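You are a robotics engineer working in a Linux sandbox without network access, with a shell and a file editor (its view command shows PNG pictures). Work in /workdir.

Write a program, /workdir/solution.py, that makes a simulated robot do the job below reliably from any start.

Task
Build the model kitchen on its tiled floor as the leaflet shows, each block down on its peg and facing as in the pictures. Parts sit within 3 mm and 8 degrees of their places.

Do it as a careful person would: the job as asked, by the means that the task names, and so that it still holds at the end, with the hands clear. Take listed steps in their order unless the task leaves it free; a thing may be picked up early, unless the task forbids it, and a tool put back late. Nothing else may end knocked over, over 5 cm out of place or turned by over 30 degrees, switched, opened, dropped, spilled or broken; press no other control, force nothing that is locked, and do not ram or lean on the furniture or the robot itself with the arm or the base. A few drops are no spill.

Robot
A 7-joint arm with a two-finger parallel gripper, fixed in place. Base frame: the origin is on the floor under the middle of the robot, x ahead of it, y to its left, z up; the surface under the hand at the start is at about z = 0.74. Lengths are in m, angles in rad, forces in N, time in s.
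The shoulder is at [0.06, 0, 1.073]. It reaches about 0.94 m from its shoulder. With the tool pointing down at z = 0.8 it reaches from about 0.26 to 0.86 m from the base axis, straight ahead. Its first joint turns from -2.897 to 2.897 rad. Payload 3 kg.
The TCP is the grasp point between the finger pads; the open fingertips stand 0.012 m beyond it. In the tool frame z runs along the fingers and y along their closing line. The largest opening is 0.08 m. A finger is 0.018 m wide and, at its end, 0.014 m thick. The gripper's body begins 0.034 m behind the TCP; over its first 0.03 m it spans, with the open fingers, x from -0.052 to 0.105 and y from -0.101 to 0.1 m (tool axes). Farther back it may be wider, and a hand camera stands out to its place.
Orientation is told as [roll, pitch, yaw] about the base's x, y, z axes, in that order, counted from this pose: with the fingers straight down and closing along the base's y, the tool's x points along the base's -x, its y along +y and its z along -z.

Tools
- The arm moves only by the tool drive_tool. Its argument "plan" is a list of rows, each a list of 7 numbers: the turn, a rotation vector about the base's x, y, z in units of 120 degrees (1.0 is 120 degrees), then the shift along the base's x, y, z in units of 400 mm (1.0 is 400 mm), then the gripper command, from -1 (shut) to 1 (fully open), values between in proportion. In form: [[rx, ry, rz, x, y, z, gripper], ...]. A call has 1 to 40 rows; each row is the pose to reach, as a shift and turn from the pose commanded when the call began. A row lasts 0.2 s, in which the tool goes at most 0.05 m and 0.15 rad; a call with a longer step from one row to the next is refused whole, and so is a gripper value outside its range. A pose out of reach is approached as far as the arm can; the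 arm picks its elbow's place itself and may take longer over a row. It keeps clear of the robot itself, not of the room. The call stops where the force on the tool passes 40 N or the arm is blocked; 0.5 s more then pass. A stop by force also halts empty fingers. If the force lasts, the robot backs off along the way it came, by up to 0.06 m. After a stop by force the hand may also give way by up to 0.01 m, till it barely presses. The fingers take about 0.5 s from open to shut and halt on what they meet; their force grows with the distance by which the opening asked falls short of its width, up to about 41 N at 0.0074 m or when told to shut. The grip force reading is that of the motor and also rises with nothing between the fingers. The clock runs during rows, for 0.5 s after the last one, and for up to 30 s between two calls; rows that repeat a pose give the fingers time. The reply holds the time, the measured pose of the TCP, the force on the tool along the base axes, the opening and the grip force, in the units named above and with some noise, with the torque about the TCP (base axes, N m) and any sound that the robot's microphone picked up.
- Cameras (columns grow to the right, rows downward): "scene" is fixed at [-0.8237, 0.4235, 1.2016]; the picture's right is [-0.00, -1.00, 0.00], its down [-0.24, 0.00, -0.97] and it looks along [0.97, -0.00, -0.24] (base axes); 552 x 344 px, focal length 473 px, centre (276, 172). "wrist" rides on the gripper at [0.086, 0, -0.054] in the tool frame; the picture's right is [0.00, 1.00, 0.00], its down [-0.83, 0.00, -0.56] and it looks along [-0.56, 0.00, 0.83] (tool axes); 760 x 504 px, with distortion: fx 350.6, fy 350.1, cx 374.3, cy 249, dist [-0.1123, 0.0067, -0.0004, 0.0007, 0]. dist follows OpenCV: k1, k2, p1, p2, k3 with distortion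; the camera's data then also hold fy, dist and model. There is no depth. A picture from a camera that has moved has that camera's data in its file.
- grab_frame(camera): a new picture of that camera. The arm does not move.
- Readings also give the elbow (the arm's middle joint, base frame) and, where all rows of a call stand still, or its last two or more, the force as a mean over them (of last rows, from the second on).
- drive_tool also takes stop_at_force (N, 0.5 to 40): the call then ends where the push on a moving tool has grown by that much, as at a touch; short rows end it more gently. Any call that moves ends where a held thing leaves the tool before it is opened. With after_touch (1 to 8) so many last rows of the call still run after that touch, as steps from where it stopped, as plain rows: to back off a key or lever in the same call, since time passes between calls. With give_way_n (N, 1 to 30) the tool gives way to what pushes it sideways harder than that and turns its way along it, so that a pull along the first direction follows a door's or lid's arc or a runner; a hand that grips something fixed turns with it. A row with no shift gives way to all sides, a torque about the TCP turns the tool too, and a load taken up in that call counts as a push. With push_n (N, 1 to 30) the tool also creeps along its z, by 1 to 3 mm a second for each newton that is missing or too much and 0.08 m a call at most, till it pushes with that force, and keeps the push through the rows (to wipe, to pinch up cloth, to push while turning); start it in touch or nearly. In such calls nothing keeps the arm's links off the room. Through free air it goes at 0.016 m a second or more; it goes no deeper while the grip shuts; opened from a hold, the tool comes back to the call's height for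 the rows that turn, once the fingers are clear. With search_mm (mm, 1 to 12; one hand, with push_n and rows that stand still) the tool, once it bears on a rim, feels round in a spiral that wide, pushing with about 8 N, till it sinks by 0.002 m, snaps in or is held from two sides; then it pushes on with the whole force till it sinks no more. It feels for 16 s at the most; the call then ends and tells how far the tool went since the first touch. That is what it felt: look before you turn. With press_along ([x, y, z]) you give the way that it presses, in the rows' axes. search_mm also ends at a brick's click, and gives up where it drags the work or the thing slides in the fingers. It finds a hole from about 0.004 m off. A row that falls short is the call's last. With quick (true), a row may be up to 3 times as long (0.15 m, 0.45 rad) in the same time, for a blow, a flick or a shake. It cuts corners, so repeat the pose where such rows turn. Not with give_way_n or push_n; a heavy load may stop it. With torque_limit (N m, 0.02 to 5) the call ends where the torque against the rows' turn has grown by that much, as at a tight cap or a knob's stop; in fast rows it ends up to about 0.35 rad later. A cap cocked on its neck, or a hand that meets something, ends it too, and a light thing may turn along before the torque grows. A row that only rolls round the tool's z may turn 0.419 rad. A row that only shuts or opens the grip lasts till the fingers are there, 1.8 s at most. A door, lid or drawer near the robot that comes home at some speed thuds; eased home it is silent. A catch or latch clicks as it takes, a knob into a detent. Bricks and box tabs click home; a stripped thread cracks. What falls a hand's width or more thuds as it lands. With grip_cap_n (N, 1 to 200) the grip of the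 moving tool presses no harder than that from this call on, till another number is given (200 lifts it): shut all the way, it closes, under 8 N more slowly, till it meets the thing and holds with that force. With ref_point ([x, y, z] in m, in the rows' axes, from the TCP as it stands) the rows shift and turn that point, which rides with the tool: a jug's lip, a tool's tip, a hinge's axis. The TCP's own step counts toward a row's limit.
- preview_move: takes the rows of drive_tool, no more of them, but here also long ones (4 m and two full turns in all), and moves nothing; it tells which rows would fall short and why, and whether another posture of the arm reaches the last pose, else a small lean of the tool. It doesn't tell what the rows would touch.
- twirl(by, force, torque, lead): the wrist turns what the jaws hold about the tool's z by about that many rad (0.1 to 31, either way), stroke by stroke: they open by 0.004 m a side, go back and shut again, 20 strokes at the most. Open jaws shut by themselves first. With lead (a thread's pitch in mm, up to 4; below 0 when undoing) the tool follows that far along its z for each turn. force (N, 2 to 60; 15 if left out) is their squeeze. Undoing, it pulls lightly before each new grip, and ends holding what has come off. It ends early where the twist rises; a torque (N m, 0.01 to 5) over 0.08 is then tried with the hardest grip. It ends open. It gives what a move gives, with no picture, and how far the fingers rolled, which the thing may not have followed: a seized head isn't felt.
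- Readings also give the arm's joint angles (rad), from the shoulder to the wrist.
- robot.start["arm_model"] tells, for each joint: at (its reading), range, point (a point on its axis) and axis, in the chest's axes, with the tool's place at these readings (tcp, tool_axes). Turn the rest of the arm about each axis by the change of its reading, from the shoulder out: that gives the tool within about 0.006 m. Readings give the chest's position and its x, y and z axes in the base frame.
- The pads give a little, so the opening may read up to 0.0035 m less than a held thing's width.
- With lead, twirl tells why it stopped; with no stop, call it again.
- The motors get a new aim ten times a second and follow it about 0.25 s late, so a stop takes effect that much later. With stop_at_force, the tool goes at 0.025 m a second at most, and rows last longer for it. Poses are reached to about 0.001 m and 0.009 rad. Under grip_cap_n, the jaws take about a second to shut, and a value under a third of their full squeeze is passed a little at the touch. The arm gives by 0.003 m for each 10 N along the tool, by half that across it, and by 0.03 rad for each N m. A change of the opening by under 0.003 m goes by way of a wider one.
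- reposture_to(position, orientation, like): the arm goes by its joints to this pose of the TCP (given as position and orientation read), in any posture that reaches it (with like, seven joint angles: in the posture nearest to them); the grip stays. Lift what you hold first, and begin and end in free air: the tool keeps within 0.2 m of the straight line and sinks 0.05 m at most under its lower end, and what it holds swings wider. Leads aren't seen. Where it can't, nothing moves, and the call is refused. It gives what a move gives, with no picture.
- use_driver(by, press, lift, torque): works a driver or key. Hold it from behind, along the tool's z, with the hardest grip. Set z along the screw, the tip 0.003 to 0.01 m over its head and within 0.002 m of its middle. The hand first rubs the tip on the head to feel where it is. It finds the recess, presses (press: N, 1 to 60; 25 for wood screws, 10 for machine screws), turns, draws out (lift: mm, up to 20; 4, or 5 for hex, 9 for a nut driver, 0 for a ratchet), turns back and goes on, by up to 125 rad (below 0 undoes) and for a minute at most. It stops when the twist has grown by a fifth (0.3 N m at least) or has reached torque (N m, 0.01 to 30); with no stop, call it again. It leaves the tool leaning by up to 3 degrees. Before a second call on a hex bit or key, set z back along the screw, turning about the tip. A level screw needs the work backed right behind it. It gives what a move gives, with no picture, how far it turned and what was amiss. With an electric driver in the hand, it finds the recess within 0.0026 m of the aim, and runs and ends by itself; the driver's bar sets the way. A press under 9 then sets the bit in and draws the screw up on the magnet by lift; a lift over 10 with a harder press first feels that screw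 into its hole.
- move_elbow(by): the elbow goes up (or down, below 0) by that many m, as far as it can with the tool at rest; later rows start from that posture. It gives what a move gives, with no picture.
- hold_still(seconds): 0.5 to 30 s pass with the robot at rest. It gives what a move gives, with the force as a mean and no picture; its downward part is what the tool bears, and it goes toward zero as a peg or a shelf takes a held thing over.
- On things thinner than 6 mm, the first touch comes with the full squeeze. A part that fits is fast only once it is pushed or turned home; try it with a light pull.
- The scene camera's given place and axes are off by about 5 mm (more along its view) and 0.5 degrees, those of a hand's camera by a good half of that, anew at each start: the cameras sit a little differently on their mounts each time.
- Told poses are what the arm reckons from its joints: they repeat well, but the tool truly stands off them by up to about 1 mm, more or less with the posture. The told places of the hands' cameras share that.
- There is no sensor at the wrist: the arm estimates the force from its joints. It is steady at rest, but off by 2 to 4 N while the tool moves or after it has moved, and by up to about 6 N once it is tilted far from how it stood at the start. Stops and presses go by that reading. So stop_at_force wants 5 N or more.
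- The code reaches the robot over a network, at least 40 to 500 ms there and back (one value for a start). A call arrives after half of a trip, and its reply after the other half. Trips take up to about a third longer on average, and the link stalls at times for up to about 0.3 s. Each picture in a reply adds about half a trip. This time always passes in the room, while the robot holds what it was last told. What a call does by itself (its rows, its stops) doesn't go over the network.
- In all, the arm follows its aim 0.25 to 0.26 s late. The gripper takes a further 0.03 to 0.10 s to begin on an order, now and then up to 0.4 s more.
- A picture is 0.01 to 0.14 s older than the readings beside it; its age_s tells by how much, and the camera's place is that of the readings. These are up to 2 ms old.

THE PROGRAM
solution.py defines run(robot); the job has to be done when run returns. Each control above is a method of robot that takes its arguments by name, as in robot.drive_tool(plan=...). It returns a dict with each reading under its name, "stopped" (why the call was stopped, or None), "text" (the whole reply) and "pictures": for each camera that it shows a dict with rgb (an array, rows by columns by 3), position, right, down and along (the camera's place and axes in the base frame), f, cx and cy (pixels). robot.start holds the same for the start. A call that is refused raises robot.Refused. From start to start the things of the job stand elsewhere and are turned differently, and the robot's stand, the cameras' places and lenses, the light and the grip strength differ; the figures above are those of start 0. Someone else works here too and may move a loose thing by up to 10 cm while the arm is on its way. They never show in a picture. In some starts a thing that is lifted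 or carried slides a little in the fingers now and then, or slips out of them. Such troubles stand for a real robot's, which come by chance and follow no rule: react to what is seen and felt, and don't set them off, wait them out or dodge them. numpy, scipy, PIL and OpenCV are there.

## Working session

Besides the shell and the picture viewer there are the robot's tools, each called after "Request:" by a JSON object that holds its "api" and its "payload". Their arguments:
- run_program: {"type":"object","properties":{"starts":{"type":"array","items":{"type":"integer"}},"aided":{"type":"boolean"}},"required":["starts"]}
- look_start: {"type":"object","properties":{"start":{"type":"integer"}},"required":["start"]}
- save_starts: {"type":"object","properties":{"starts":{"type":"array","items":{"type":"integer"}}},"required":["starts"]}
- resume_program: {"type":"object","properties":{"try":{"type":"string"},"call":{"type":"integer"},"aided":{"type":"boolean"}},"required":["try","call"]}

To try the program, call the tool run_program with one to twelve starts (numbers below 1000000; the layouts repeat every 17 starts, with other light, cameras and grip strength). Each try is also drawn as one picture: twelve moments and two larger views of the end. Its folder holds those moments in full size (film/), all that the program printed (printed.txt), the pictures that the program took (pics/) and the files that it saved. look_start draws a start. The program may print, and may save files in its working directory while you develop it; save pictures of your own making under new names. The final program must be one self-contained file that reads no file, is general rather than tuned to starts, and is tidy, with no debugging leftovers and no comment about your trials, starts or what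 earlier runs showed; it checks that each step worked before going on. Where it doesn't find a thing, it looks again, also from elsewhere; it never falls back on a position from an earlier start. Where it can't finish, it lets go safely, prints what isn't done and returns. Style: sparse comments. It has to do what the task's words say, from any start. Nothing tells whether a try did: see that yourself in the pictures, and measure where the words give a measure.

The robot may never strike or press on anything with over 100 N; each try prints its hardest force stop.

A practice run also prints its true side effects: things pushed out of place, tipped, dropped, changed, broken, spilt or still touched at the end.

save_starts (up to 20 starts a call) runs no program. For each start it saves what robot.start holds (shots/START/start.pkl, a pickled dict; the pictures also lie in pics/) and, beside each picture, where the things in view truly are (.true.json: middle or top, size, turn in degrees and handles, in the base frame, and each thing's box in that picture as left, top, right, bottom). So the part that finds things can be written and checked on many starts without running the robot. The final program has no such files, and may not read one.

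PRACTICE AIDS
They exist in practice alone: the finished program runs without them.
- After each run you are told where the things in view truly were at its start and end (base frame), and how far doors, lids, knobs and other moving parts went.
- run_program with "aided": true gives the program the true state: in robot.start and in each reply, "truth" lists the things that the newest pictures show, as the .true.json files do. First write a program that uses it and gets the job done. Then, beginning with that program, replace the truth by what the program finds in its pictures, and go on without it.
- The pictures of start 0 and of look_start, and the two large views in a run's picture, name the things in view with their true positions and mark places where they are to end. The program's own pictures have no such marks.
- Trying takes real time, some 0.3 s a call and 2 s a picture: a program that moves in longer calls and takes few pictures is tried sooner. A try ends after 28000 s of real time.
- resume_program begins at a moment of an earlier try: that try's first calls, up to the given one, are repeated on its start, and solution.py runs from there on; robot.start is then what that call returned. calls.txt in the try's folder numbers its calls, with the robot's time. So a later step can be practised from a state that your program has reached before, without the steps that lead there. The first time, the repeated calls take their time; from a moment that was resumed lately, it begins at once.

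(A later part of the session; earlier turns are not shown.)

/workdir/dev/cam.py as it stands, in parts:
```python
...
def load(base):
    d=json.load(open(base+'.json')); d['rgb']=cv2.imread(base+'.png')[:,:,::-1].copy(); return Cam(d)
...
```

```bash
cd /workdir; cat src/50_scout.py
```

```text
# ---------------------------------------------------------------- looking

WHOLE_BENCH = (-0.72, -0.24), (0.78, 0.42)
SURVEY = (((0.08, 0.02, 0.3), (0.3, 0.08), 1.3), ((0.22, 0.14, 0.35), (0.24, 0.18), 0), ((0.44, 0.14, 0.35), (0.45, 0.18), 0),
          ((0.6, 0.0, 0.33), (0.42, 0.06), -1.2), ((0.44, -0.17, 0.33), (0.46, 0.0), 0), ((0.22, -0.19, 0.33), (0.24, -0.02), 0))
FACES = list(itertools.product(range(3), (-1, 1)))


class Scout:
    """Takes the pictures that keep the scene up to date. `amiss` lists the spots that want a new look."""

    def __init__(self, arm, scene):
        self.arm, self.scene, self.amiss, self.surveys = arm, scene, [], 0

    def keep_high(self, level):
        """Keeps the hand above the tallest block, wherever that may stand."""
        arm = self.arm
        self.scene.unknown = Boxes(pose(p=(0, 0, level)), (2, 2, 0.15))
        lowest = apply(arm.T, hand(arm.grip).corners())[:, 2].min()
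        if lowest < level + 0.17:
            arm.follow([shifted(arm.T, (level + 0.17 - lowest) * UP)])
        arm.grip = WIDEST

    def look_from_any(self, poses):
        """A picture from the first of these poses that the arm can get to, or None."""
        arm, obstacles = self.arm, self.scene.obstacles()
        slack, gap = arm.room(poses, obstacles)
        for T in poses[(slack > 0.1) & (gap > 0) & (hand(WIDEST).clearance(poses, obstacles) > 0.018)][:8]:
            if arm.travel(T, obstacles, WIDEST):
                return arm.look()
        return None

    def look_from(self, frame, eye, target, bearing):
        """A picture from as near to the wanted place as the arm can get."""
        arm, eye, target = self.arm, apply(frame, eye), apply(frame, target)
        pull, swing, rise = grid(np.arange(-0.06, 0.25, 0.02), np.arange(-1.2, 1.3, 0.3), (0, 0.025, 0.05)).reshape(-1, 3).T
        eyes = eye + pull[:, None] * unit((arm.chain.shoulder - eye) * (1, 1, 0)) + rise[:, None] * UP
        poses = arm.aimed(eyes, target, heading(frame) + bearing + swing)
        return self.look_from_any(poses[np.argsort(np.abs(pull) + 0.06 * np.abs(swing) + rise)]) or arm.look()

    def find_bench(self):
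        arm, scene = self.arm, self.scene
        level, bearing = BENCH_HEIGHT - TABLE_LEVEL, arm.chain.bearing(arm.T)
        self.keep_high(level + MAT_LEVEL)
        for swing in (0, -0.5, 0.5, -1.0, 1.0, -1.5, 1.5):
            frame = pose(turn_z(np.clip(bearing + swing, -1.7, 1.7)), (*arm.chain.shoulder[:2], level))
            floor, clarity = find_floor(self.look_from(frame, (0.40, 0, 0.42), (0.49, 0, 0), 0), level)
            if clarity > 0.15:
                break
        else:
            raise Unfinished("the tiled floor was not found")
        facing = floor @ pose(turn_z(math.pi * (floor[:3, 1] @ (floor[:3, 3] - arm.chain.shoulder) < 0)))
        views = [self.look_from(facing, eye, (0, 0, 0), bearing) for eye, bearing in
                 (((0.17, 0, 0.27), math.pi), ((-0.17, 0, 0.27), 0), ((0, -0.05, 0.28), math.pi / 2), ((0, -0.16, 0.24), math.pi / 2))]
        floor, mount = calibrate(views, floor)
        arm.adopt(views, mount, floor_grey(views, floor))
        scene.bench = bench = Bench(views, floor, arm.chain.shoulder)
        views.append(self.look_from(bench.frame, (0, 0.0, 0.3), (0, 0.29, 0.08), math.pi / 2))
        bench.find_leaflet(views[3:])
        views += self.survey()
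        bench.find_surroundings(views)
        self.update(views, *WHOLE_BENCH)
        if scene.missing():
            self.update(self.survey(), *WHOLE_BENCH)

    def survey(self):
        """Pictures of the whole bench, from other places each time."""
        frame = self.scene.bench.frame
        shift = 0.05 * min(self.surveys, 1) * np.array([math.cos(2.4 * self.surveys), math.sin(2.4 * self.surveys), 0])
        self.surveys += 1
        self.keep_high(frame[2, 3])
        views = [self.look_from(frame, shift + (0, 0.08, 0.33), (0, 0.13, 0), math.pi / 2)]
        for side, (eye, target, swing) in itertools.product((-1, 1), SURVEY):
            views.append(self.look_from(frame, shift + np.multiply(eye, (side, 1, 1)), (side * target[0], target[1], 0), math.pi / 2 - side * swing))
        return views

    def recover(self):
        """Looks round the spot where something is amiss, and over the whole bench if a block stays missing."""
        frame, spot = self.scene.bench.frame, self.amiss[-1]
        x, y, _ = apply(inverse(frame), spot)
        self.keep_high(frame[2, 3])
        views = [self.look_from(frame, (x + dx, min(y + dy, 0.16), 0.3), (x, y, 0), math.pi / 2 + swing)
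                 for dx, dy, swing in ((-0.16, 0, -1.0), (-0.06, -0.14, 0), (0.06, -0.14, 0), (0.16, 0, 1.0), (0, 0.07, 0))]
        self.amiss = [other for other in self.amiss if np.linalg.norm(other - spot) > 0.1]
        self.update(views, np.maximum((x - 0.24, y - 0.24), WHOLE_BENCH[0]), np.minimum((x + 0.24, y + 0.24), WHOLE_BENCH[1]))
        if self.scene.missing() and not self.amiss:
            self.update(self.survey(), *WHOLE_BENCH)

    def update(self, views, low, high):
        """Drops the blocks that are no longer where they were, and searches a part of the bench for the missing ones."""
        scene, bench = self.scene, self.scene.bench
        scene.parts = [part for part in scene.parts if not self.absent(part, views)]
        kinds = [kind for kind in scene.missing() if kind not in SMALL]
        found = Search(bench, views, low, high).find(kinds, scene.parts) if kinds else []
        scene.parts += found
        for part in found:
            near = nearest_views(views, part.centre, 8)
            part.T = refit(part, near[:6], scene.occluders(part), bench)[0]
            orient(part, near, scene.occluders(part), close=False)
            part.views = near[1::-1]
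        for kind in SMALL:
            if kind in scene.missing():
                spots = leftovers(bench, views, scene.parts, low, high, 0.012)
                fits = [find_small(kind, spot, bench, views, scene.parts) for spot in spots[:4]]
                scene.parts += [part for rating, part in sorted(fits, key=lambda pair: -pair[0])[:1] if rating > 0.95]
        scene.unknown = Boxes()

    def absent(self, part, views, held=Boxes()):
        outline, others = part.kind.outline, self.scene.occluders(part) + held
        views = nearest_views(views, part.centre, 3)
        share, amount = agreement(outline, fit(outline, part.T, views, others, (5, 3, 2), 1.5 * TIGHT), views, others)
        return amount > 0.15 * outline.size * len(views) and share < (0.2 if part.slot else 0.3)

    def lose(self, part, why):
        self.scene.parts.remove(part)
        self.amiss.append(part.centre)
        raise Mishap(f"the {part.kind.name} {why}")

    def watch(self, view, spot, held=Boxes()):
        """Checks that the loose blocks round a spot are still where they were."""
        for part in self.scene.loose():
            if np.linalg.norm(part.centre - spot) < 0.16 and self.absent(part, [view], held):
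                self.lose(part, "is no longer where it was")

    def track(self, part, view):
        """Refines a block's pose on a close picture."""
        outline, others, bench = part.kind.outline, self.scene.occluders(part), self.scene.bench
        if len(outline.visible(view, part.T, others)[0]) < 0.1 * outline.size:
            return
        T, share = refit(part, [view], others, bench)
        unmoved = agreement(outline, fit(outline, part.T, [view], others, (5, 3, 2), TIGHT), [view], others)[0]
        if max(share, unmoved) < 0.4:
            self.lose(part, "is not where it was")
        if share > unmoved + 0.1:
            part.T, part.views = T, []
        part.views = part.views[-2:] + [view]
        part.T = refit(part, part.views, others, bench)[0]

    def close_look(self, part, views):
        """A close picture of the faces that may be the block's front and have not been seen well, or None."""
        arm, kind, others = self.arm, part.kind, self.scene.occluders(part)
        normals = np.array([sign * part.T[:3, axis] for axis, sign in FACES])
        points = np.array([apply(part.T, face_points(kind.half, axis, sign, (-0.7, 0, 0.7))) for axis, sign in FACES])

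        def quality(eye):
            sight = eye - points.mean(1)
            shown = 1 - others.hide(eye, points.reshape(-1, 3)).reshape(6, -1).mean(1)
            return np.clip(((unit(sight) * normals).sum(1) - 0.22) / 0.3, 0, 1) * shown ** 2 / np.maximum(np.linalg.norm(sight, axis=1), 0.15)

        fronts = np.array([-(part.T @ Q)[:3, 1] for Q in [np.eye(4)] + part.rivals])
        wanted = np.where((normals @ fronts.T > 0.9).any(1), 1.0, 0.25) / (1 + 0.6 * sum(quality(view.eye) for view in views))
        away, elevation, azimuth = grid((0.15, 0.19, 0.24, 0.3), np.radians((26, 36, 48, 62)), np.arange(16) * math.pi / 8).reshape(-1, 3).T
        eyes = part.centre - away[:, None] * np.column_stack([np.cos(elevation) * np.cos(azimuth), np.cos(elevation) * np.sin(azimuth), -np.sin(elevation)])
        poses = arm.aimed(eyes, part.centre, azimuth)
        gains = np.array([quality(eye) @ wanted for eye in eyes]) * (1 - 0.04 * np.abs(arm.chain.split(poses)[0] - arm.chain.split(arm.T)[0]))
        for view in views:
            gains *= np.minimum(np.linalg.norm(eyes - view.eye, axis=1) / 0.1, 1)
        return self.look_from_any(poses[np.argsort(-gains)][:(gains > 0).sum()])

    def inspect(self, part):
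        """Takes close pictures of a block until it is plain how it lies, or no further picture helps."""
        scene, views = self.scene, []
        part.inspections += 1
        while len(views) < 6:
            view = self.close_look(part, views)
            if view is None:
                break
            views.append(view)
            others = scene.occluders(part)
            if part.kind not in SMALL or len(views) > 3:
                self.track(part, view)
                orient(part, [view], others, close=True)
            elif len(views) == 3:
                part.T, share = refind_small(part, scene.bench, views, [other for other in scene.parts if other is not part])
                if share < 0.35:
                    self.lose(part, "is not where it was")
                part.ways, part.views = Part(part.kind, part.T).ways, list(views)
                orient(part, views, others, close=True)
            else:
                continue
            if not part.rivals:
                break
        part.inspected = True

    def locate(self, slot, view, hiding):
        """A slot's pose as one picture shows it, by the kitchen round it and by the block below."""
        scene, floor = self.scene, self.scene.bench.floor
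        others = hiding + solids(scene.loose())
        outline = Outline(FLOOR + solids(scene.built()).moved(inverse(floor)), 0.003, TILE_LINES)
        outline = outline.near(slot.T[:3, 3] - slot.kind.half * UP, 0.13)
        seen = fit(outline, floor, [view], others, (7, 5, 3, 2), np.repeat([0.0015, 0.005], 3))
        share, amount = agreement(outline, seen, [view], others)
        if share < 0.25 and amount > 60:
            self.amiss.append(floor[:3, 3])
            raise Mishap("the kitchen is not where it was")
        if slot.on is None:
            return seen @ slot.T
        others += solids(part for part in scene.built() if part.slot is not slot.on)
        below = fit(slot.on.kind.outline, seen @ slot.on.T, [view], others, (3, 2, 2), np.array([3e-4, 3e-4, 1e-4, 1e-3, 1e-3, 0.01]))
        return below @ inverse(slot.on.T) @ slot.T

    def misfit(self, part, slot, view):
        """A block's pose near its slot, how well the picture bears that out, and how far its edges are off."""
        kind, others = part.kind, self.scene.occluders(part)
        place = self.locate(slot, view, part.boxes)
        place = min(place @ kind.likenesses, key=lambda T: angle_between(T, part.T))
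        T = fit(kind.outline, place, [view], others, (8, 5, 3, 2), np.repeat([0.0015, 0.03], 3))
        seen = kind.outline.points[kind.outline.visible(view, T, others)[0]]
        return T, agreement(kind.outline, T, [view], others)[0], np.linalg.norm(apply(T, seen) - apply(place, seen), axis=1).max(initial=0)

    def check_kitchen(self):
        """Looks over the finished kitchen; True if every block is still in its place."""
        scene = self.scene
        self.keep_high(scene.bench.frame[2, 3])
        views = [self.look_from(scene.bench.floor, (x, -0.13, 0.27), (0.2 * x, 0.02, 0.05), math.pi / 2 + 4 * x) for x in (-0.13, 0, 0.13)]
        scene.unknown = Boxes()
        for part in scene.built():
            if self.absent(part, views):
                self.lose(part, "has left its place")
        return True
```

```bash
cd /workdir; cat src/60_job.py; cat dev/logger.py dev/runlib.py dev/ed.py dev/build.sh
```

```text
# ---------------------------------------------------------------- the job

HOVER, ABOVE_PEG = 0.018, 0.009
IN_HAND, SLID = np.array([[0.0005, 0.0005, 0.001, 0.004, 0.02, 0.004], [0.0015, 0.0005, 0.004, 0.004, 0.08, 0.004]])


class Builder:
    """`held` is the block in the hand, and `hold` its pose in the tool's frame."""

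    def __init__(self, robot):
        self.arm, self.scene = Arm(robot), Scene()
        self.scout, self.planner = Scout(self.arm, self.scene), Planner(self.arm, self.scene)
        self.held, self.hold, self.grasp, self.deadlocks = None, None, None, 0

    def build(self):
        self.scout.find_bench()
        mishaps = 0
        for _ in range(250):
            try:
                if self.held:
                    self.set_down()
                elif self.scout.amiss:
                    self.scout.recover()
                elif self.scene.open_slots():
                    self.advance(self.scene.open_slots()[0])
                elif self.scout.check_kitchen():
                    return
            except Mishap as mishap:
                print(f"Trying again: {mishap}.")
                mishaps += 1
                if mishaps > 25:
                    break
                self.back_off()
        raise Unfinished("too much went wrong")

    def advance(self, slot):
        """Inspects a block or moves one, whichever is next needed to fill the slot."""
        scene, planner = self.scene, self.planner
        if not any(part.kind is slot.kind for part in scene.loose()):
            if self.scout.surveys > 5:
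                raise Unfinished(f"the {slot.kind.name} was not found")
            return self.scout.update(self.scout.survey(), *WHOLE_BENCH)
        move = planner.rescue()
        for part in sorted((part for part in scene.loose() if part.kind is slot.kind), key=lambda part: distance(part.T, scene.place(slot))):
            if not move and not part.inspected:
                return self.scout.inspect(part)
            if not move and part.rivals and part.inspections < 2:
                move = planner.aside(part, part.boxes.grown(0.03))
            move = move or planner.towards(part, slot)
        if not move:
            self.deadlocks += 1
            if self.deadlocks > 4:
                raise Unfinished(f"no way was found to bring the {slot.kind.name} to its place")
            planner.failures.clear()
            self.scout.lose(part, "seems out of reach as it lies")
        if not move.part.inspected:
            return self.scout.inspect(move.part)
        self.take(move.part, move.grasp)
        self.put(move.goal, move.slot)

    def travel(self, target, opening):
        if not self.arm.travel(target, self.scene.obstacles(), opening):
            self.planner.failures.append(target)
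            self.check_grip()
            raise Mishap("the arm did not get where it was sent")

    def opening(self, tool, width, obstacles, most):
        """As wide an opening round a block as the things beside it allow."""
        poses = backed(tool, np.array([0, 0.02, 0.04])[:, None])
        openings = np.minimum(width + np.arange(2 * FINGER_TRAVEL, most + MM, 0.002), WIDEST)
        gaps = np.array([fingers(opening).clearance(poses, obstacles).min() for opening in openings])
        return openings[np.flatnonzero(gaps >= np.minimum(gaps[0] - 0.0003, (openings - width) / 2))[-1]]

    def take(self, part, grasp):
        arm, scene = self.arm, self.scene
        planned, widest = skewed(part.T @ grasp.pose, part.skew), across(grasp.width, part.skew)
        opening = self.opening(planned, widest, scene.obstacles(part), 0.012 if grasp.by_peg else 0.022)
        self.travel(backed(planned, STAND_OFF), opening)
        view = arm.look()
        self.scout.track(part, view)
        self.scout.watch(view, part.centre)
        tool = skewed(part.T @ grasp.pose, part.skew)
        if distance(tool, planned) > 0.006 or angle_between(tool, planned) > 0.12:
            raise Mishap(f"the {part.kind.name} lies otherwise than it seemed")
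        ground = fingers(opening).clearance(tool[None], scene.bench.fixtures())[0]
        tool = shifted(tool, (0.003 if grasp.by_peg else np.clip(0.0012 - ground, 0, 0.002)) * UP)
        arm.follow([backed(tool, STAND_OFF - 0.005)])
        if not (arm.creep(backed(tool, 0.004), 0.004) and arm.creep(tool, 0.002)) or grasp.by_peg and not arm.touch(0.012):
            self.planner.failures.append(tool)
            arm.follow([backed(arm.T, STAND_OFF)], 0.01)
            self.scout.lose(part, "could not be reached")
        arm.set_grip(0.0)
        if not max(grasp.width - 0.004, 0.001) < arm.width < widest + 0.002:
            arm.set_grip(opening)
            arm.follow([backed(arm.T, STAND_OFF)], 0.01)
            self.scout.lose(part, "was not gripped")
        scene.parts.remove(part)
        part.moves, part.views = part.moves + 1, []
        self.held, self.hold, self.grasp = part, inverse(grasp.pose), grasp
        if not part.skew:
            actual = inverse(arm.T) @ part.T
            pitch = turn_vector(actual[:3, :3] @ grasp.pose[:3, :3]) * (0, 1, 0)
            self.hold = twisted(self.hold, np.r_[(actual - self.hold)[:3, 3] * (1, 0, 1), pitch], self.hold[:3, 3])
        arm.follow([shifted(arm.T, (0.012 if grasp.by_peg else 0.025) * UP)], 0.008)
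        self.check_hold(loose=bool(part.skew or grasp.makeshift))

    def check_grip(self):
        arm, part = self.arm, self.held
        if part and arm.width < max(self.grasp.width - 0.0055, 0.001):
            self.held, arm.load = None, Boxes()
            self.scout.amiss.append(apply(arm.T, self.hold[:3, 3]))
            raise Mishap(f"the {part.kind.name} slipped out of the fingers")

    def check_hold(self, loose=False):
        """Measures how the block sits in the fingers, where it may have slid down. Returns the picture."""
        self.check_grip()
        arm, view = self.arm, self.arm.look()
        tool = view.told @ inverse(arm.camera)
        level = pose(turn_z(math.atan2(-tool[0, 1], tool[1, 1])), tool[:3, 3])
        outline, before = self.held.kind.seamed, inverse(level) @ tool @ self.hold
        views, others = [view.within(level)], self.scene.others().grown(0.001).moved(inverse(level))

        def rated(T, reaches, play):
            T = fit(outline, T, views, others, reaches, SNUG if loose else play)
            x, _, z = (T - before)[:3, 3]
            return agreement(outline, T, views, others)[0] - min(20 * math.hypot(x, max(z, 0)), 0.15), T

        share, T = rated(before, (8, 5, 3, 2), IN_HAND)
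        least = share + 0.07
        for enough, xs, drops, angles in ((0.85, (-2, 0, 2), (0, 3, 6, 10), [0]), (0.62, range(-12, 13, 4), range(0, 31, 5), np.arange(-3, 4) / 5)):
            for step in grid(np.multiply(xs, MM), [0], np.multiply(drops, -MM), [0], angles, [0]).reshape(-1, 6) if share < enough else ():
                other = rated(twisted(before, step, np.zeros(3)), (12, 8, 5, 3, 2), SLID)
                share, T = other if other[0] > max(share, least) else (share, T)
        self.hold, self.share = inverse(tool) @ level @ T, share
        arm.load = self.held.kind.boxes.moved(self.hold)
        return view

    def hover_pose(self, goal):
        """A tool pose a little above the goal, and aside from it where that gives more room."""
        shape, obstacles, tool = self.arm.shape(), self.scene.obstacles(), goal @ inverse(self.hold)
        offsets = grid((-12, -6, -3, 0, 3, 6, 12), (-24, -12, 0, 12, 24), [0]).reshape(-1, 3) * MM @ goal[:3, :3].T

        def gaps(shifts, cap):
            return shape.clearance(shifted(tool, shifts.reshape(-1, 3)), obstacles, cap).reshape(len(offsets), -1).min(1)

        coming = gaps(offsets[:, None] + np.outer((HOVER, 0.04, 0.08, 0.14), UP), 0.01)
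        sliding = gaps(offsets[:, None] * np.array([0.35, 0.7, 1])[:, None] + ABOVE_PEG * UP, 0.003)
        return shifted(tool, offsets[np.argmax(coming + 3 * sliding - 0.15 * np.linalg.norm(offsets, axis=1))] + HOVER * UP)

    def put(self, goal, slot, leeway=0.006):
        """Takes the block to a slot or a free place, where it may come to bear `leeway` higher than expected."""
        arm, scene, part = self.arm, self.scene, self.held
        for attempt in range(4):
            if attempt:
                arm.follow([shifted(arm.T, ABOVE_PEG * UP), self.hover_pose(goal)], 0.005)
            else:
                self.travel(self.hover_pose(goal), 0.0)
            view = self.check_hold()
            self.scout.watch(view, goal[:3, 3], arm.load.moved(arm.T))
            if slot:
                places = self.scout.locate(slot, view, arm.load.moved(arm.T)) @ part.kind.likenesses
                goal = min(places, key=lambda T: angle_between(T, goal))
            if self.lower(goal, feel=slot is not None and attempt > 1) < (0.0025 if slot else leeway):
                return self.release(goal, slot)
            if not slot:
                scene.unknown += part.kind.body.moved(goal).grown(0.01)
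                self.scout.amiss.append(goal[:3, 3])
                break
        self.planner.failures.append(goal @ self.grasp.pose)
        raise Mishap(f"the {part.kind.name} did not go down")

    def lower(self, goal, feel):
        """Lowers the block until it bears, and tells how far above the goal that is."""
        arm, tool = self.arm, goal @ inverse(self.hold)
        above = shifted(tool, ABOVE_PEG * UP)
        aside = (apply(arm.T, self.hold[:3, 3]) - goal[:3, 3]) * (1, 1, 0)
        if arm.creep(shifted(above, aside), 0.003) and arm.creep(above, 0.003):
            arm.settle(above, apply(self.hold, -self.held.kind.half * UP))
            for _ in range(3):
                before = arm.T[2, 3]
                touched = arm.touch(before - tool[2, 3] + 0.015)
                if not touched or arm.T[2, 3] < tool[2, 3] + 0.0012 or arm.T[2, 3] > before - 0.0004:
                    break
            if feel and arm.T[2, 3] > tool[2, 3] + 0.0025:
                arm.feel_for_hole()
        self.check_grip()
        return arm.T[2, 3] - tool[2, 3]

    def release(self, goal, slot):
        arm, scene, part = self.arm, self.scene, self.held
        part.T, part.inspected = goal, not part.rivals
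        arm.set_grip(self.opening(arm.T, arm.width, scene.obstacles(), 0.012))
        self.held, arm.load = None, Boxes()
        scene.parts.append(part)
        arm.follow([backed(arm.T, 0.01), backed(arm.T, STAND_OFF)], 0.012)
        view = arm.look()
        if slot is None:
            return self.scout.track(part, view)
        scene.parts.remove(part)
        T, share, off = self.scout.misfit(part, slot, view)
        scene.parts.append(part)
        if share < 0.3:
            self.scout.lose(part, "did not stay in its place")
        if off > 0.004:
            part.T = T
            raise Mishap(f"the {part.kind.name} does not sit right")
        part.T, part.slot = scene.place(slot), slot

    def set_down(self):
        """Puts the block in the hand on any free place."""
        arm, part = self.arm, self.held
        self.check_hold()
        part.T = arm.T @ self.hold
        grasps = np.rec.array([(inverse(self.hold), self.grasp.width, self.grasp.contact, False, False)], GRASP)
        move = self.planner.shifting(part, grasps, np.zeros(1), self.scene.kitchen())
        if not np.isfinite(move.cost):
            grasps.pose[0] = self.grasp.pose
            move = self.planner.shifting(part, grasps, np.zeros(1), self.scene.kitchen())
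        if not np.isfinite(move.cost):
            raise Unfinished(f"no free place was found for the {part.kind.name}")
        self.put(move.goal, None, HOVER - 0.003)

    def back_off(self):
        self.arm.creep(shifted(self.arm.T, 0.03 * UP), 0.005)

    def leave(self):
        """Lets go of what is still held, where it bears on something, and takes the hand clear."""
        arm = self.arm
        if self.held:
            arm.touch(0.3)
            arm.set_grip(min(arm.width + 0.012, WIDEST))
            arm.follow([backed(arm.T, STAND_OFF)], 0.012)
        self.scout.keep_high(BENCH_HEIGHT + 0.06)


def run(robot):
    builder = Builder(robot)
    try:
        builder.build()
        print("The kitchen is built.")
    except (Unfinished, Mishap, robot.Refused) as reason:
        print(f"Stopped: {reason}. Not in place: {', '.join(slot.kind.name for slot in builder.scene.open_slots())}.")
    builder.leave()


import pickle, time, traceback
class Logged:
    def __init__(self, robot):
        self._r, self._n, self._f, self.pics = robot, 0, open('log.txt', 'w', buffering=1), 0
        self.start, self.Refused, self.t = robot.start, robot.Refused, 0
    def note(self, *a): print('#', *a, file=self._f)
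    def __getattr__(self, name):
        def call(**k):
            r = getattr(self._r, name)(**k); self._n += 1; self.t = r.get('t', self.t)
            o = {a: b for a, b in k.items() if a not in ('plan', 'camera')}
            if name == 'grab_frame': self.pics += 1; print(' ', self._n, 'pic', self.pics, file=self._f)
            elif 'position' in r:
                print(' ', self._n, f"t={r['t']:.0f} cpu={time.process_time():.0f} n={len(k.get('plan', ()))}", o or '', r['position'], 'w', r['width'], 'F', r['contact_force'], 'q', *[f'{q:.1f}' for q in r['joint angles']], str(r['stopped'] or '')[:75], str(r.get('sound') or r.get('sounds') or ''), file=self._f)
            return r
        return call
def _fmt(x, B):
    if isinstance(x, Part): return f'<{x.kind.name} {_fmt(x.T, B)} riv{len(x.rivals)}>'
    if isinstance(x, (Slot,)): return 'slot'
    if isinstance(x, Move): return f'Move({x.cost:.1f} {_fmt(x.part, B)} -> {_fmt(x.goal, B)} {"SLOT" if x.slot else "aside"})'
    if isinstance(x, np.record): return f'grasp(w{x.width*1000:.0f} c{x.contact:.2f}{" P" if x.by_peg else " H" if x.makeshift else ""} at{np.round(x.pose[:3,3]*1000)} z{np.round(x.pose[:3,2],2)} x{np.round(x.pose[:3,0],1)})'
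    if isinstance(x, np.ndarray) and x.shape == (4, 4):
        L = inverse(B.scene.bench.floor) @ x if B.scene.bench else x
        return f'({L[0,3]*1000:.1f},{L[1,3]*1000:.1f},{L[2,3]*1000:.1f} y{math.degrees(heading(L)):.1f} t{math.degrees(math.acos(np.clip(L[2,2],-1,1))):.1f})'
    if isinstance(x, tuple): return ' '.join(_fmt(y, B) for y in x)
    if isinstance(x, (float, np.floating)): return f'{x:.4f}'
    if isinstance(x, (View, list, Boxes)): return ''
    return str(x)
_run, _Builder = run, Builder
def run(robot):
    global Builder
    R = Logged(robot); B = _Builder(R); Builder = lambda robot: B; states = []
    if 'RESUME' in globals(): RESUME(B)
    def trace(obj, name, before=False, extra=None, only=None):
        f = getattr(obj, name)
        def g(*a, **k):
            if before: R.note(name, _fmt(a, B))
            try: r = f(*a, **k)
            except (Mishap, Unfinished) as e:
                if not getattr(e, 'told', 0): R.note('!!', name, e); e.told = 1
                raise
            if not before and (not only or only(r)): R.note(name, _fmt(a, B), '=>', _fmt(r, B), extra(*a) if extra else '')
            return r
        setattr(obj, name, g)
    def state():
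        return dict(call=R._n, pic=R.pics, T=B.arm.T, width=B.arm.width, hold=B.hold, held=B.held and B.held.kind.name, floor=B.scene.bench and B.scene.bench.floor,
                    parts=[(p.kind.name, p.T, p.slot and B.scene.slots.index(p.slot), p.ways, p.inspected) for p in B.scene.parts])
    look = B.arm.look
    def look2():
        v = look(); states.append(state()); v.number = R.pics
        d = (v.told @ inverse(B.arm.camera))[:3, 3] - B.arm.T[:3, 3]
        if B.scene.bench and np.abs(d).max() > 0.0005: R.note('creep', np.round(d * 1000, 1))
        return v
    B.arm.look = look2
    def holdinfo(*a):
        D = B.hold @ B.grasp.pose
        return f'share {B.share:.2f} d {np.round((B.hold[:3,3]-inverse(B.grasp.pose)[:3,3])*1000,1)} rot {np.round(np.degrees(turn_vector(D[:3,:3])),1)}'
    for n in ('take', 'put', 'set_down'): trace(B, n, True)
    for n in ('inspect', 'recover', 'check_kitchen'): trace(B.scout, n, True)
    trace(B, 'check_hold', extra=holdinfo); trace(B, 'lower', extra=lambda goal, *a: _fmt(B.arm.T @ B.hold, B)); trace(B, 'travel', only=lambda r: 0)
    trace(B.scout, 'update', extra=lambda *a: 'missing ' + str([k.name for k in B.scene.missing()]) + '\n# ' + '\n# '.join(_fmt(p, B) for p in B.scene.loose()))
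    trace(B.scout, 'track', only=lambda r: 0); trace(B.scout, 'locate', only=lambda r: 0); trace(B.scout, 'misfit'); trace(B.scout, 'watch', only=lambda r: 0); trace(B.arm, 'route', only=lambda r: r is None)
    G = globals()
    for n in ('refit', 'find_small', 'refind_small'):
        def w(f=G[n], n=n):
            def g(*a, **k):
                r = f(*a, **k)
                if not len(B.scene.unknown) or n == 'find_small': R.note('   ', n, _fmt(r, B))
                return r
            return g
        G[n] = w()
    o = G['orient']
    def o2(part, views, others, close):
        o(part, views, others, close)
        if close: R.note('    orient', part.kind.name, np.round(sorted([-x for x, Q in part.ways])[:5], 1))
    G['orient'] = o2
    ag = G['agreement']; last = [None]
    def ag2(*a, **k):
        last[0] = ag(*a, **k); return last[0]
    G['agreement'] = ag2
    trace(B.scout, 'absent', extra=lambda p, *a: f'{last[0][0]:.2f} {last[0][1]/len(p.kind.outline.points):.2f}', only=lambda r: r or last[0][0] < .45 and last[0][1] > 30)
    loc = B.scout.locate
    def loc2(*a):
        r = loc(*a)
        if last[0][0] < .55: R.note('    locate share', np.round(last[0], 2))
        return r
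    B.scout.locate = loc2
    seen = collections.Counter(); back = B.back_off
    def back2():
        import sys
        key = str(sys.exc_info()[1]); seen[key] += 1
        if seen[key] > 4 or R.t > 3500: raise Unfinished('DEV abort')
        back()
    B.back_off = back2
    try: _run(R)
    except Exception:
        R.note(traceback.format_exc()); print(traceback.format_exc()[-900:])
    finally:
        print(f't={R.t:.0f} cpu={time.process_time():.0f} pics={R.pics} open={len(B.scene.open_slots())}')
        b = B.scene.bench
        pickle.dump(dict(states=states, mount=B.arm.mount, camera=B.arm.camera, grey=B.arm.grey, offset=B.arm.offset,
                         bench=b and {k: (v.poses, v.halves) if isinstance(v, Boxes) else v for k, v in vars(b).items()}), open('log.pkl', 'wb'))
exec(open('/workdir/dev/lib.py').read())
KINDS={s.kind.name:s.kind for s in leaflet_steps()}
class Run:
    """pictures and states of a logged run; picture numbers as in log.txt (1-based)"""
    def __init__(s,name):
        s.dir=glob.glob(f'/workdir/runs/{name}')[0]; s.L=pickle.load(open(s.dir+'/log.pkl','rb'))
        s.files=[f for f in sorted(glob.glob(s.dir+'/pics/*wrist.png'),key=lambda f:int(f.split('/')[-1].split('_')[0]))][1:]
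        s.bench=Bench.__new__(Bench)
        for k,v in s.L['bench'].items(): setattr(s.bench,k,Boxes(*v) if isinstance(v,tuple) else v)
        s.states={st['pic']:st for st in s.L['states']}
    def view(s,n):
        return View(load_pic(s.files[n-1]),s.L['mount'],fingers(s.states[n]['width']).moved(inverse(s.L['camera'])),s.L['grey'])
    def scene(s,n):
        sc=Scene(); sc.bench=copy.copy(s.bench); st=s.states[n]
        if st['floor'] is not None: sc.bench.floor=st['floor']
        for name,T,slot,ways,insp in st['parts']:
            p=Part(KINDS[name],T); p.slot=None if slot is None else sc.slots[slot]; p.ways=ways; p.inspected=insp; sc.parts.append(p)
        return sc
    def part(s,sc,name,k=0): return [p for p in sc.parts if p.kind.name==name][k]
    def arm(s,n):
        st=int(s.dir.split('start')[1].split('_')[0])
        class R: start=pickle.load(open(f'/workdir/shots/{st%17}/start.pkl','rb'))
        a=Arm(R); a.camera,a.mount,a.grey,a.T,a.width=s.L['camera'],s.L['mount'],s.L['grey'],s.states[n]['T'],s.states[n]['width']; return a
    def fmt(s,T):
        L=inverse(s.bench.floor)@T
        return f'({L[0,3]*1000:.1f},{L[1,3]*1000:.1f},{L[2,3]*1000:.1f} y{math.degrees(heading(L)):.1f} t{math.degrees(math.acos(np.clip(L[2,2],-1,1))):.1f})'
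def outline_pts(v,kind,T,others=Boxes()): return apply(T,kind.outline.points[kind.outline.visible(v,T,others)[0]])
def cover_zoom(v,p,half,n=300):
    w=copy.copy(v); w.rgb=np.uint8([[0,0,0],[255,255,255],[200,140,60],[0,150,60]])[v.cover]; return zoom(w,p,half,n)
def sub(p,a,b,n=1):
    s=open(p).read(); assert a in s,(p,a); open(p,'w').write(s.replace(a,b) if n==0 else s.replace(a,b,n))
def span(p,a,b=None):
    s=open(p).read(); i=s.index(a); return s[i:s.index(b,i)] if b else s[i:]
def rep(p,a,b,new): sub(p,span(p,a,b),new)
import glob
HEAD,PARTS,VIEW,BENCH,KINDS,FIND,CHAIN,ARM,PLAN,SCOUT,JOB=sorted(glob.glob('/workdir/src/*.py'))
#!/bin/bash
cd /workdir; cat src/*.py $1 > solution.py; python3 -m py_compile solution.py
```

```bash
cd /workdir; grep -n "" runs/015_start37/log.txt | sed -n 60,135p | cut -c1-230; python3 - <<'E'
import pickle
s=pickle.load(open('/workdir/shots/3/start.pkl','rb'))
print(s['arm_model'])
E
```

```text
60:# <low drawer (-216.1,-39.3,1.8 y111.7 t1.0) riv0>
61:# <island unit (393.3,-71.5,10.6 y75.9 t0.4) riv1>
62:# <island unit (148.3,171.0,10.3 y-20.4 t0.3) riv0>
63:# <island unit (193.0,71.9,10.7 y-27.3 t0.1) riv0>
64:# <splashback (-314.1,-23.1,2.6 y-93.4 t0.6) riv0>
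65:# <oven (-261.0,236.9,10.2 y-134.7 t0.6) riv2>
66:# <low drawer (-344.0,233.6,-8.4 y-69.4 t0.7) riv3>
67:# <hob (-382.6,-63.5,-10.5 y-125.1 t2.5) riv0>
68:# <scale (463.6,115.4,-14.7 y-123.7 t18.2) riv4>
69:# <tap (478.9,61.0,-17.9 y15.4 t87.7) riv23>
70:# inspect <island top (-78.9,178.6,-9.2 y9.7 t0.5) riv0>
71:  41 t=120 cpu=66 n=20  [0.4664, 0.4095, 0.8251] w 0.0799 F [-0.6, 0.7, 1.3] q 0.7 0.5 0.1 2.2 -0.1 0.3 0.1  
72:  42 pic 20
73:#     refit (-78.8,178.7,-9.6 y9.7 t0.0) 0.6996
74:#     refit (-78.8,178.6,-9.6 y9.7 t0.0) 0.7128
75:#     orient island top [ -0.  191.8 191.9 191.9]
76:# take <island top (-78.9,178.6,-9.6 y9.7 t0.0) riv0> grasp(w54 c0.31 at[-3.  0. 12.] z[ 0.26  0.   -0.97] x[1.  0.  0.3])
77:  43 t=128 cpu=69 n=23  [0.4564, 0.4248, 0.8258] w 0.0759 F [1.9, -1.2, 0.5] q 0.6 0.5 0.2 2.1 -0.7 0.6 -1.2  
78:  44 pic 21
79:#     refit (-78.6,178.7,-9.5 y9.7 t0.0) 0.9264
80:#     refit (-78.7,178.6,-9.6 y9.7 t0.0) 0.7801
81:  45 t=129 cpu=69 n=1  [0.4576, 0.4244, 0.8209] w 0.0759 F [0.1, 0.5, 1.1] q 0.6 0.5 0.2 2.1 -0.7 0.6 -1.1  
82:  46 t=132 cpu=69 n=13 {'stop_at_force': 8} [0.4684, 0.4164, 0.7711] w 0.0759 F [-0.7, -0.7, 1.5] q 0.6 0.6 0.2 2.0 -0.7 0.6 -1.1  
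83:  47 t=134 cpu=69 n=2 {'stop_at_force': 8} [0.4693, 0.4163, 0.7674] w 0.0759 F [0.7, 0.3, 2.3] q 0.6 0.6 0.2 2.0 -0.7 0.6 -1.1  
84:  48 t=135 cpu=69 n=1  [0.4693, 0.4162, 0.7674] w 0.0535 F [0.8, -0.9, 2.1] q 0.6 0.6 0.2 2.0 -0.7 0.6 -1.1  
85:  49 t=137 cpu=69 n=4  [0.4687, 0.416, 0.7926] w 0.0535 F [0.2, -0.7, -2.0] q 0.6 0.6 0.2 2.1 -0.7 0.6 -1.1  
86:  50 pic 22
87:# check_hold  =>  share 0.85 d [0.5 0.6 0.1] rot [ 0.  -0.2 -0.2]
88:# put (248.9,-39.4,-9.5 y-30.0 t0.0) None
89:  51 t=142 cpu=69 n=20  [0.5491, 0.0321, 0.7857] w 0.0535 F [1.2, 0.7, 1.0] q 0.2 0.4 -0.1 2.4 -0.6 0.4 -1.1  
90:  52 pic 23
91:# check_hold  =>  share 0.90 d [0.5 0.5 0.1] rot [-0.  -0.2 -0.2]
92:  53 t=143 cpu=69 n=4 {'stop_at_force': 8} [0.549, 0.0322, 0.7758] w 0.0535 F [-0.6, 1.8, 0.9] q 0.2 0.4 -0.1 2.4 -0.7 0.3 -1.1  
93:  54 t=144 cpu=69 n=1 {'stop_at_force': 8} [0.5491, 0.0323, 0.7769] w 0.0535 F [0.4, -0.2, -0.8] q 0.2 0.4 -0.1 2.4 -0.7 0.3 -1.1  
94:  55 t=146 cpu=69 n=17 {'stop_at_force': 7} [0.5491, 0.0318, 0.7675] w 0.0535 F [0.4, 1.8, 1.4] q 0.2 0.5 -0.1 2.4 -0.7 0.3 -1.1 stopped in row 9: the force on the tool changed by as much as was asked; th 
95:# lower (248.9,-39.4,-9.5 y-30.0 t0.0) => -0.0000 (249.3,-39.5,-9.5 y-30.0 t0.2)
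96:  56 t=147 cpu=69 n=1  [0.5496, 0.0322, 0.7675] w 0.0657 F [-0.1, -0.4, 1.3] q 0.2 0.5 -0.1 2.4 -0.7 0.3 -1.1  
97:  57 t=149 cpu=69 n=6  [0.5456, 0.0468, 0.8254] w 0.0657 F [-0.3, 0.2, -0.9] q 0.2 0.3 -0.1 2.4 -0.6 0.5 -1.2  
98:  58 pic 24
99:#     refit (249.3,-39.4,-9.5 y-30.1 t0.0) 0.9461
100:#     refit (249.3,-39.4,-9.5 y-30.1 t0.0) 0.9461
101:# inspect <wide drawer (-254.8,-142.7,6.0 y-0.2 t15.8) riv0>
102:  59 t=184 cpu=102 n=21  [0.1538, 0.3122, 0.8704] w 0.0795 F [0.6, 0.5, 1.1] q 0.9 -0.2 0.4 2.9 0.5 0.5 -2.3  
103:  60 pic 25
104:#     refit (-255.3,-143.2,5.4 y-0.2 t15.7) 0.7749
105:#     refit (-255.0,-142.9,5.8 y-0.0 t15.7) 0.7879
106:#     orient wide drawer [-0.  21.3 67.1 88.8]
107:# take <wide drawer (-255.0,-142.9,5.8 y-0.0 t15.6) riv0> grasp(w40 c1.00 at[ 0.  0. 16.] z[ 0.5   0.   -0.87] x[0.9 0.  0.5])
108:  61 t=196 cpu=109 n=19  [0.0861, 0.3196, 0.8359] w 0.0617 F [0.6, 1.1, -0.8] q 0.1 -0.3 1.7 2.8 -0.4 0.6 -0.2  
109:  62 pic 26
110:#     refit (-255.6,-142.4,6.3 y-0.4 t16.6) 0.8977
111:#     refit (-255.0,-142.9,5.9 y-0.2 t15.5) 0.7773
112:  63 t=197 cpu=109 n=1  [0.0883, 0.3194, 0.8326] w 0.0617 F [0.6, 2.1, 1.2] q 0.0 -0.3 1.7 2.8 -0.4 0.6 -0.2  
113:  64 t=200 cpu=109 n=13 {'stop_at_force': 8} [0.1148, 0.3083, 0.7892] w 0.0617 F [1.4, -0.1, 1.9] q -0.3 -0.4 2.1 2.8 -0.3 0.4 -0.3  
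114:  65 t=201 cpu=109 n=2 {'stop_at_force': 8} [0.1175, 0.3089, 0.7861] w 0.0617 F [0.1, 1.3, 1.2] q -0.3 -0.5 2.1 2.8 -0.3 0.4 -0.3  
115:  66 t=203 cpu=109 n=1  [0.118, 0.3085, 0.7862] w 0.0399 F [0.1, 0.5, 1.4] q -0.3 -0.5 2.1 2.8 -0.3 0.4 -0.3  
116:  67 t=204 cpu=109 n=4  [0.1177, 0.3078, 0.8114] w 0.0399 F [1.1, -0.3, -2.5] q -0.2 -0.4 1.9 2.8 -0.3 0.5 -0.3  
117:  68 pic 27
118:# check_hold  =>  share 0.72 d [-0.7  0.5 -0.2] rot [0.2 0.4 0.2]
119:# put (20.5,62.0,26.0 y0.0 t0.0) slot
120:  69 t=206 cpu=109 n=0 {'by': 0.3} [0.118, 0.3081, 0.8114] w 0.0399 F [0.4, 0.1, -1.0] q -0.4 -0.2 2.0 2.8 -0.7 0.6 -0.0  
121:  70 t=207 cpu=109 n=2  [0.118, 0.3083, 0.8712] w 0.0399 F [-0.5, 0.4, -0.8] q -0.4 0.3 2.0 2.8 -1.0 1.0 0.1  
122:  71 t=208 cpu=109 n=2  [0.1177, 0.3083, 0.9313] w 0.0399 F [1.3, -0.7, -1.4] q -0.5 0.6 2.1 2.8 -1.0 1.3 0.1  
123:  72 t=209 cpu=109 n=2  [0.1183, 0.3079, 0.992] w 0.0399 F [2.6, -0.3, -1.1] q -0.6 0.7 2.3 2.7 -0.9 1.5 0.0  
124:  73 t=210 cpu=109 n=2  [0.118, 0.3083, 1.0522] w 0.0399 F [1.6, -0.6, -2.0] q -0.6 0.8 2.4 2.6 -0.9 1.7 -0.1  
125:  74 t=211 cpu=109 n=2  [0.1172, 0.3084, 1.1116] w 0.0399 F [1.0, -0.1, -1.7] q -0.6 0.8 2.5 2.5 -0.8 1.8 -0.1  
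126:  75 t=220 cpu=109 n=40 {'stop_at_force': 7} [0.1176, 0.3088, 1.0517] w 0.0399 F [0.2, -0.3, 1.6] q -0.6 0.8 2.4 2.6 -0.9 1.7 -0.1  
127:  76 t=228 cpu=109 n=40 {'stop_at_force': 7} [0.117, 0.3078, 0.9926] w 0.0399 F [-0.3, 1.1, 1.8] q -0.6 0.7 2.3 2.7 -0.9 1.5 0.0  
128:  77 t=237 cpu=109 n=40 {'stop_at_force': 7} [0.1177, 0.3085, 0.9323] w 0.0399 F [0.4, 1.9, 1.1] q -0.5 0.6 2.1 2.8 -1.0 1.3 0.1  
129:  78 t=246 cpu=109 n=40 {'stop_at_force': 7} [0.1172, 0.3087, 0.8727] w 0.0399 F [1.2, 1.8, 0.0] q -0.4 0.3 1.9 2.8 -1.0 1.0 0.1  
130:  79 t=254 cpu=109 n=40 {'stop_at_force': 7} [0.1173, 0.3084, 0.8135] w 0.0399 F [0.1, 0.3, -0.6] q -0.3 -0.2 2.0 2.8 -0.6 0.6 -0.1  
131:  80 t=255 cpu=109 n=1 {'stop_at_force': 7} [0.1169, 0.3085, 0.8112] w 0.0399 F [1.6, 0.7, 0.7] q -0.3 -0.3 2.0 2.8 -0.6 0.5 -0.1  
132:  81 t=256 cpu=109 n=1  [0.1169, 0.3084, 0.8112] w 0.0518 F [1.8, 0.1, 1.5] q -0.3 -0.3 2.0 2.8 -0.6 0.5 -0.1  
133:  82 t=258 cpu=110 n=5  [0.0856, 0.3194, 0.8618] w 0.0518 F [1.8, -2.0, -0.8] q -0.2 0.2 1.8 2.8 -0.9 1.0 0.1  
134:  83 t=260 cpu=110 n=4  [0.0859, 0.3191, 0.9954] w 0.0518 F [2.4, 0.9, -1.1] q -0.4 0.7 2.3 2.7 -0.9 1.5 0.1  
{'at': [-0.05445, -0.26616, -0.06702, 2.5679, -0.02356, 0.83898, -0.10332], 'range': [[-2.86234, 2.86234], [-1.72788, 1.72788], [-2.86234, 2.86234], [0.10472, 3.03687], [-2.86234, 2.86234], [-0.57596, 3.12414], [-3.64774, 2.07694]], 'point': [[0.06, 0.0, 0.0], [0.06, 0.0, 0.0], [-0.023, 0.0045, 0.3049], [0.056, -0.0053, 0.3265], [0.3949, -0.0424, 0.1314], [0.3949, -0.0424, 0.1314], [0.4824, -0.0515, 0.0244]], 'axis': [[0.0, 0.0, 1.0], [0.0544, 0.9985, 0.0], [-0.2626, 0.0143, 0.9648], [0.1188, 0.9928, 0.0176], [0.7402, -0.0767, -0.668], [0.1031, 0.9947, 0.0001], [0.0004, 0.0, -1.0]], 'slides': [False, False, False, False, False, False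, False], 'tcp': [0.4825, -0.0515, -0.0756], 'tool_axes': [[-1.0, -0.0001, -0.0004], [-0.0001, 1.0, 0.0], [0.0004, 0.0, -1.0]]}
```

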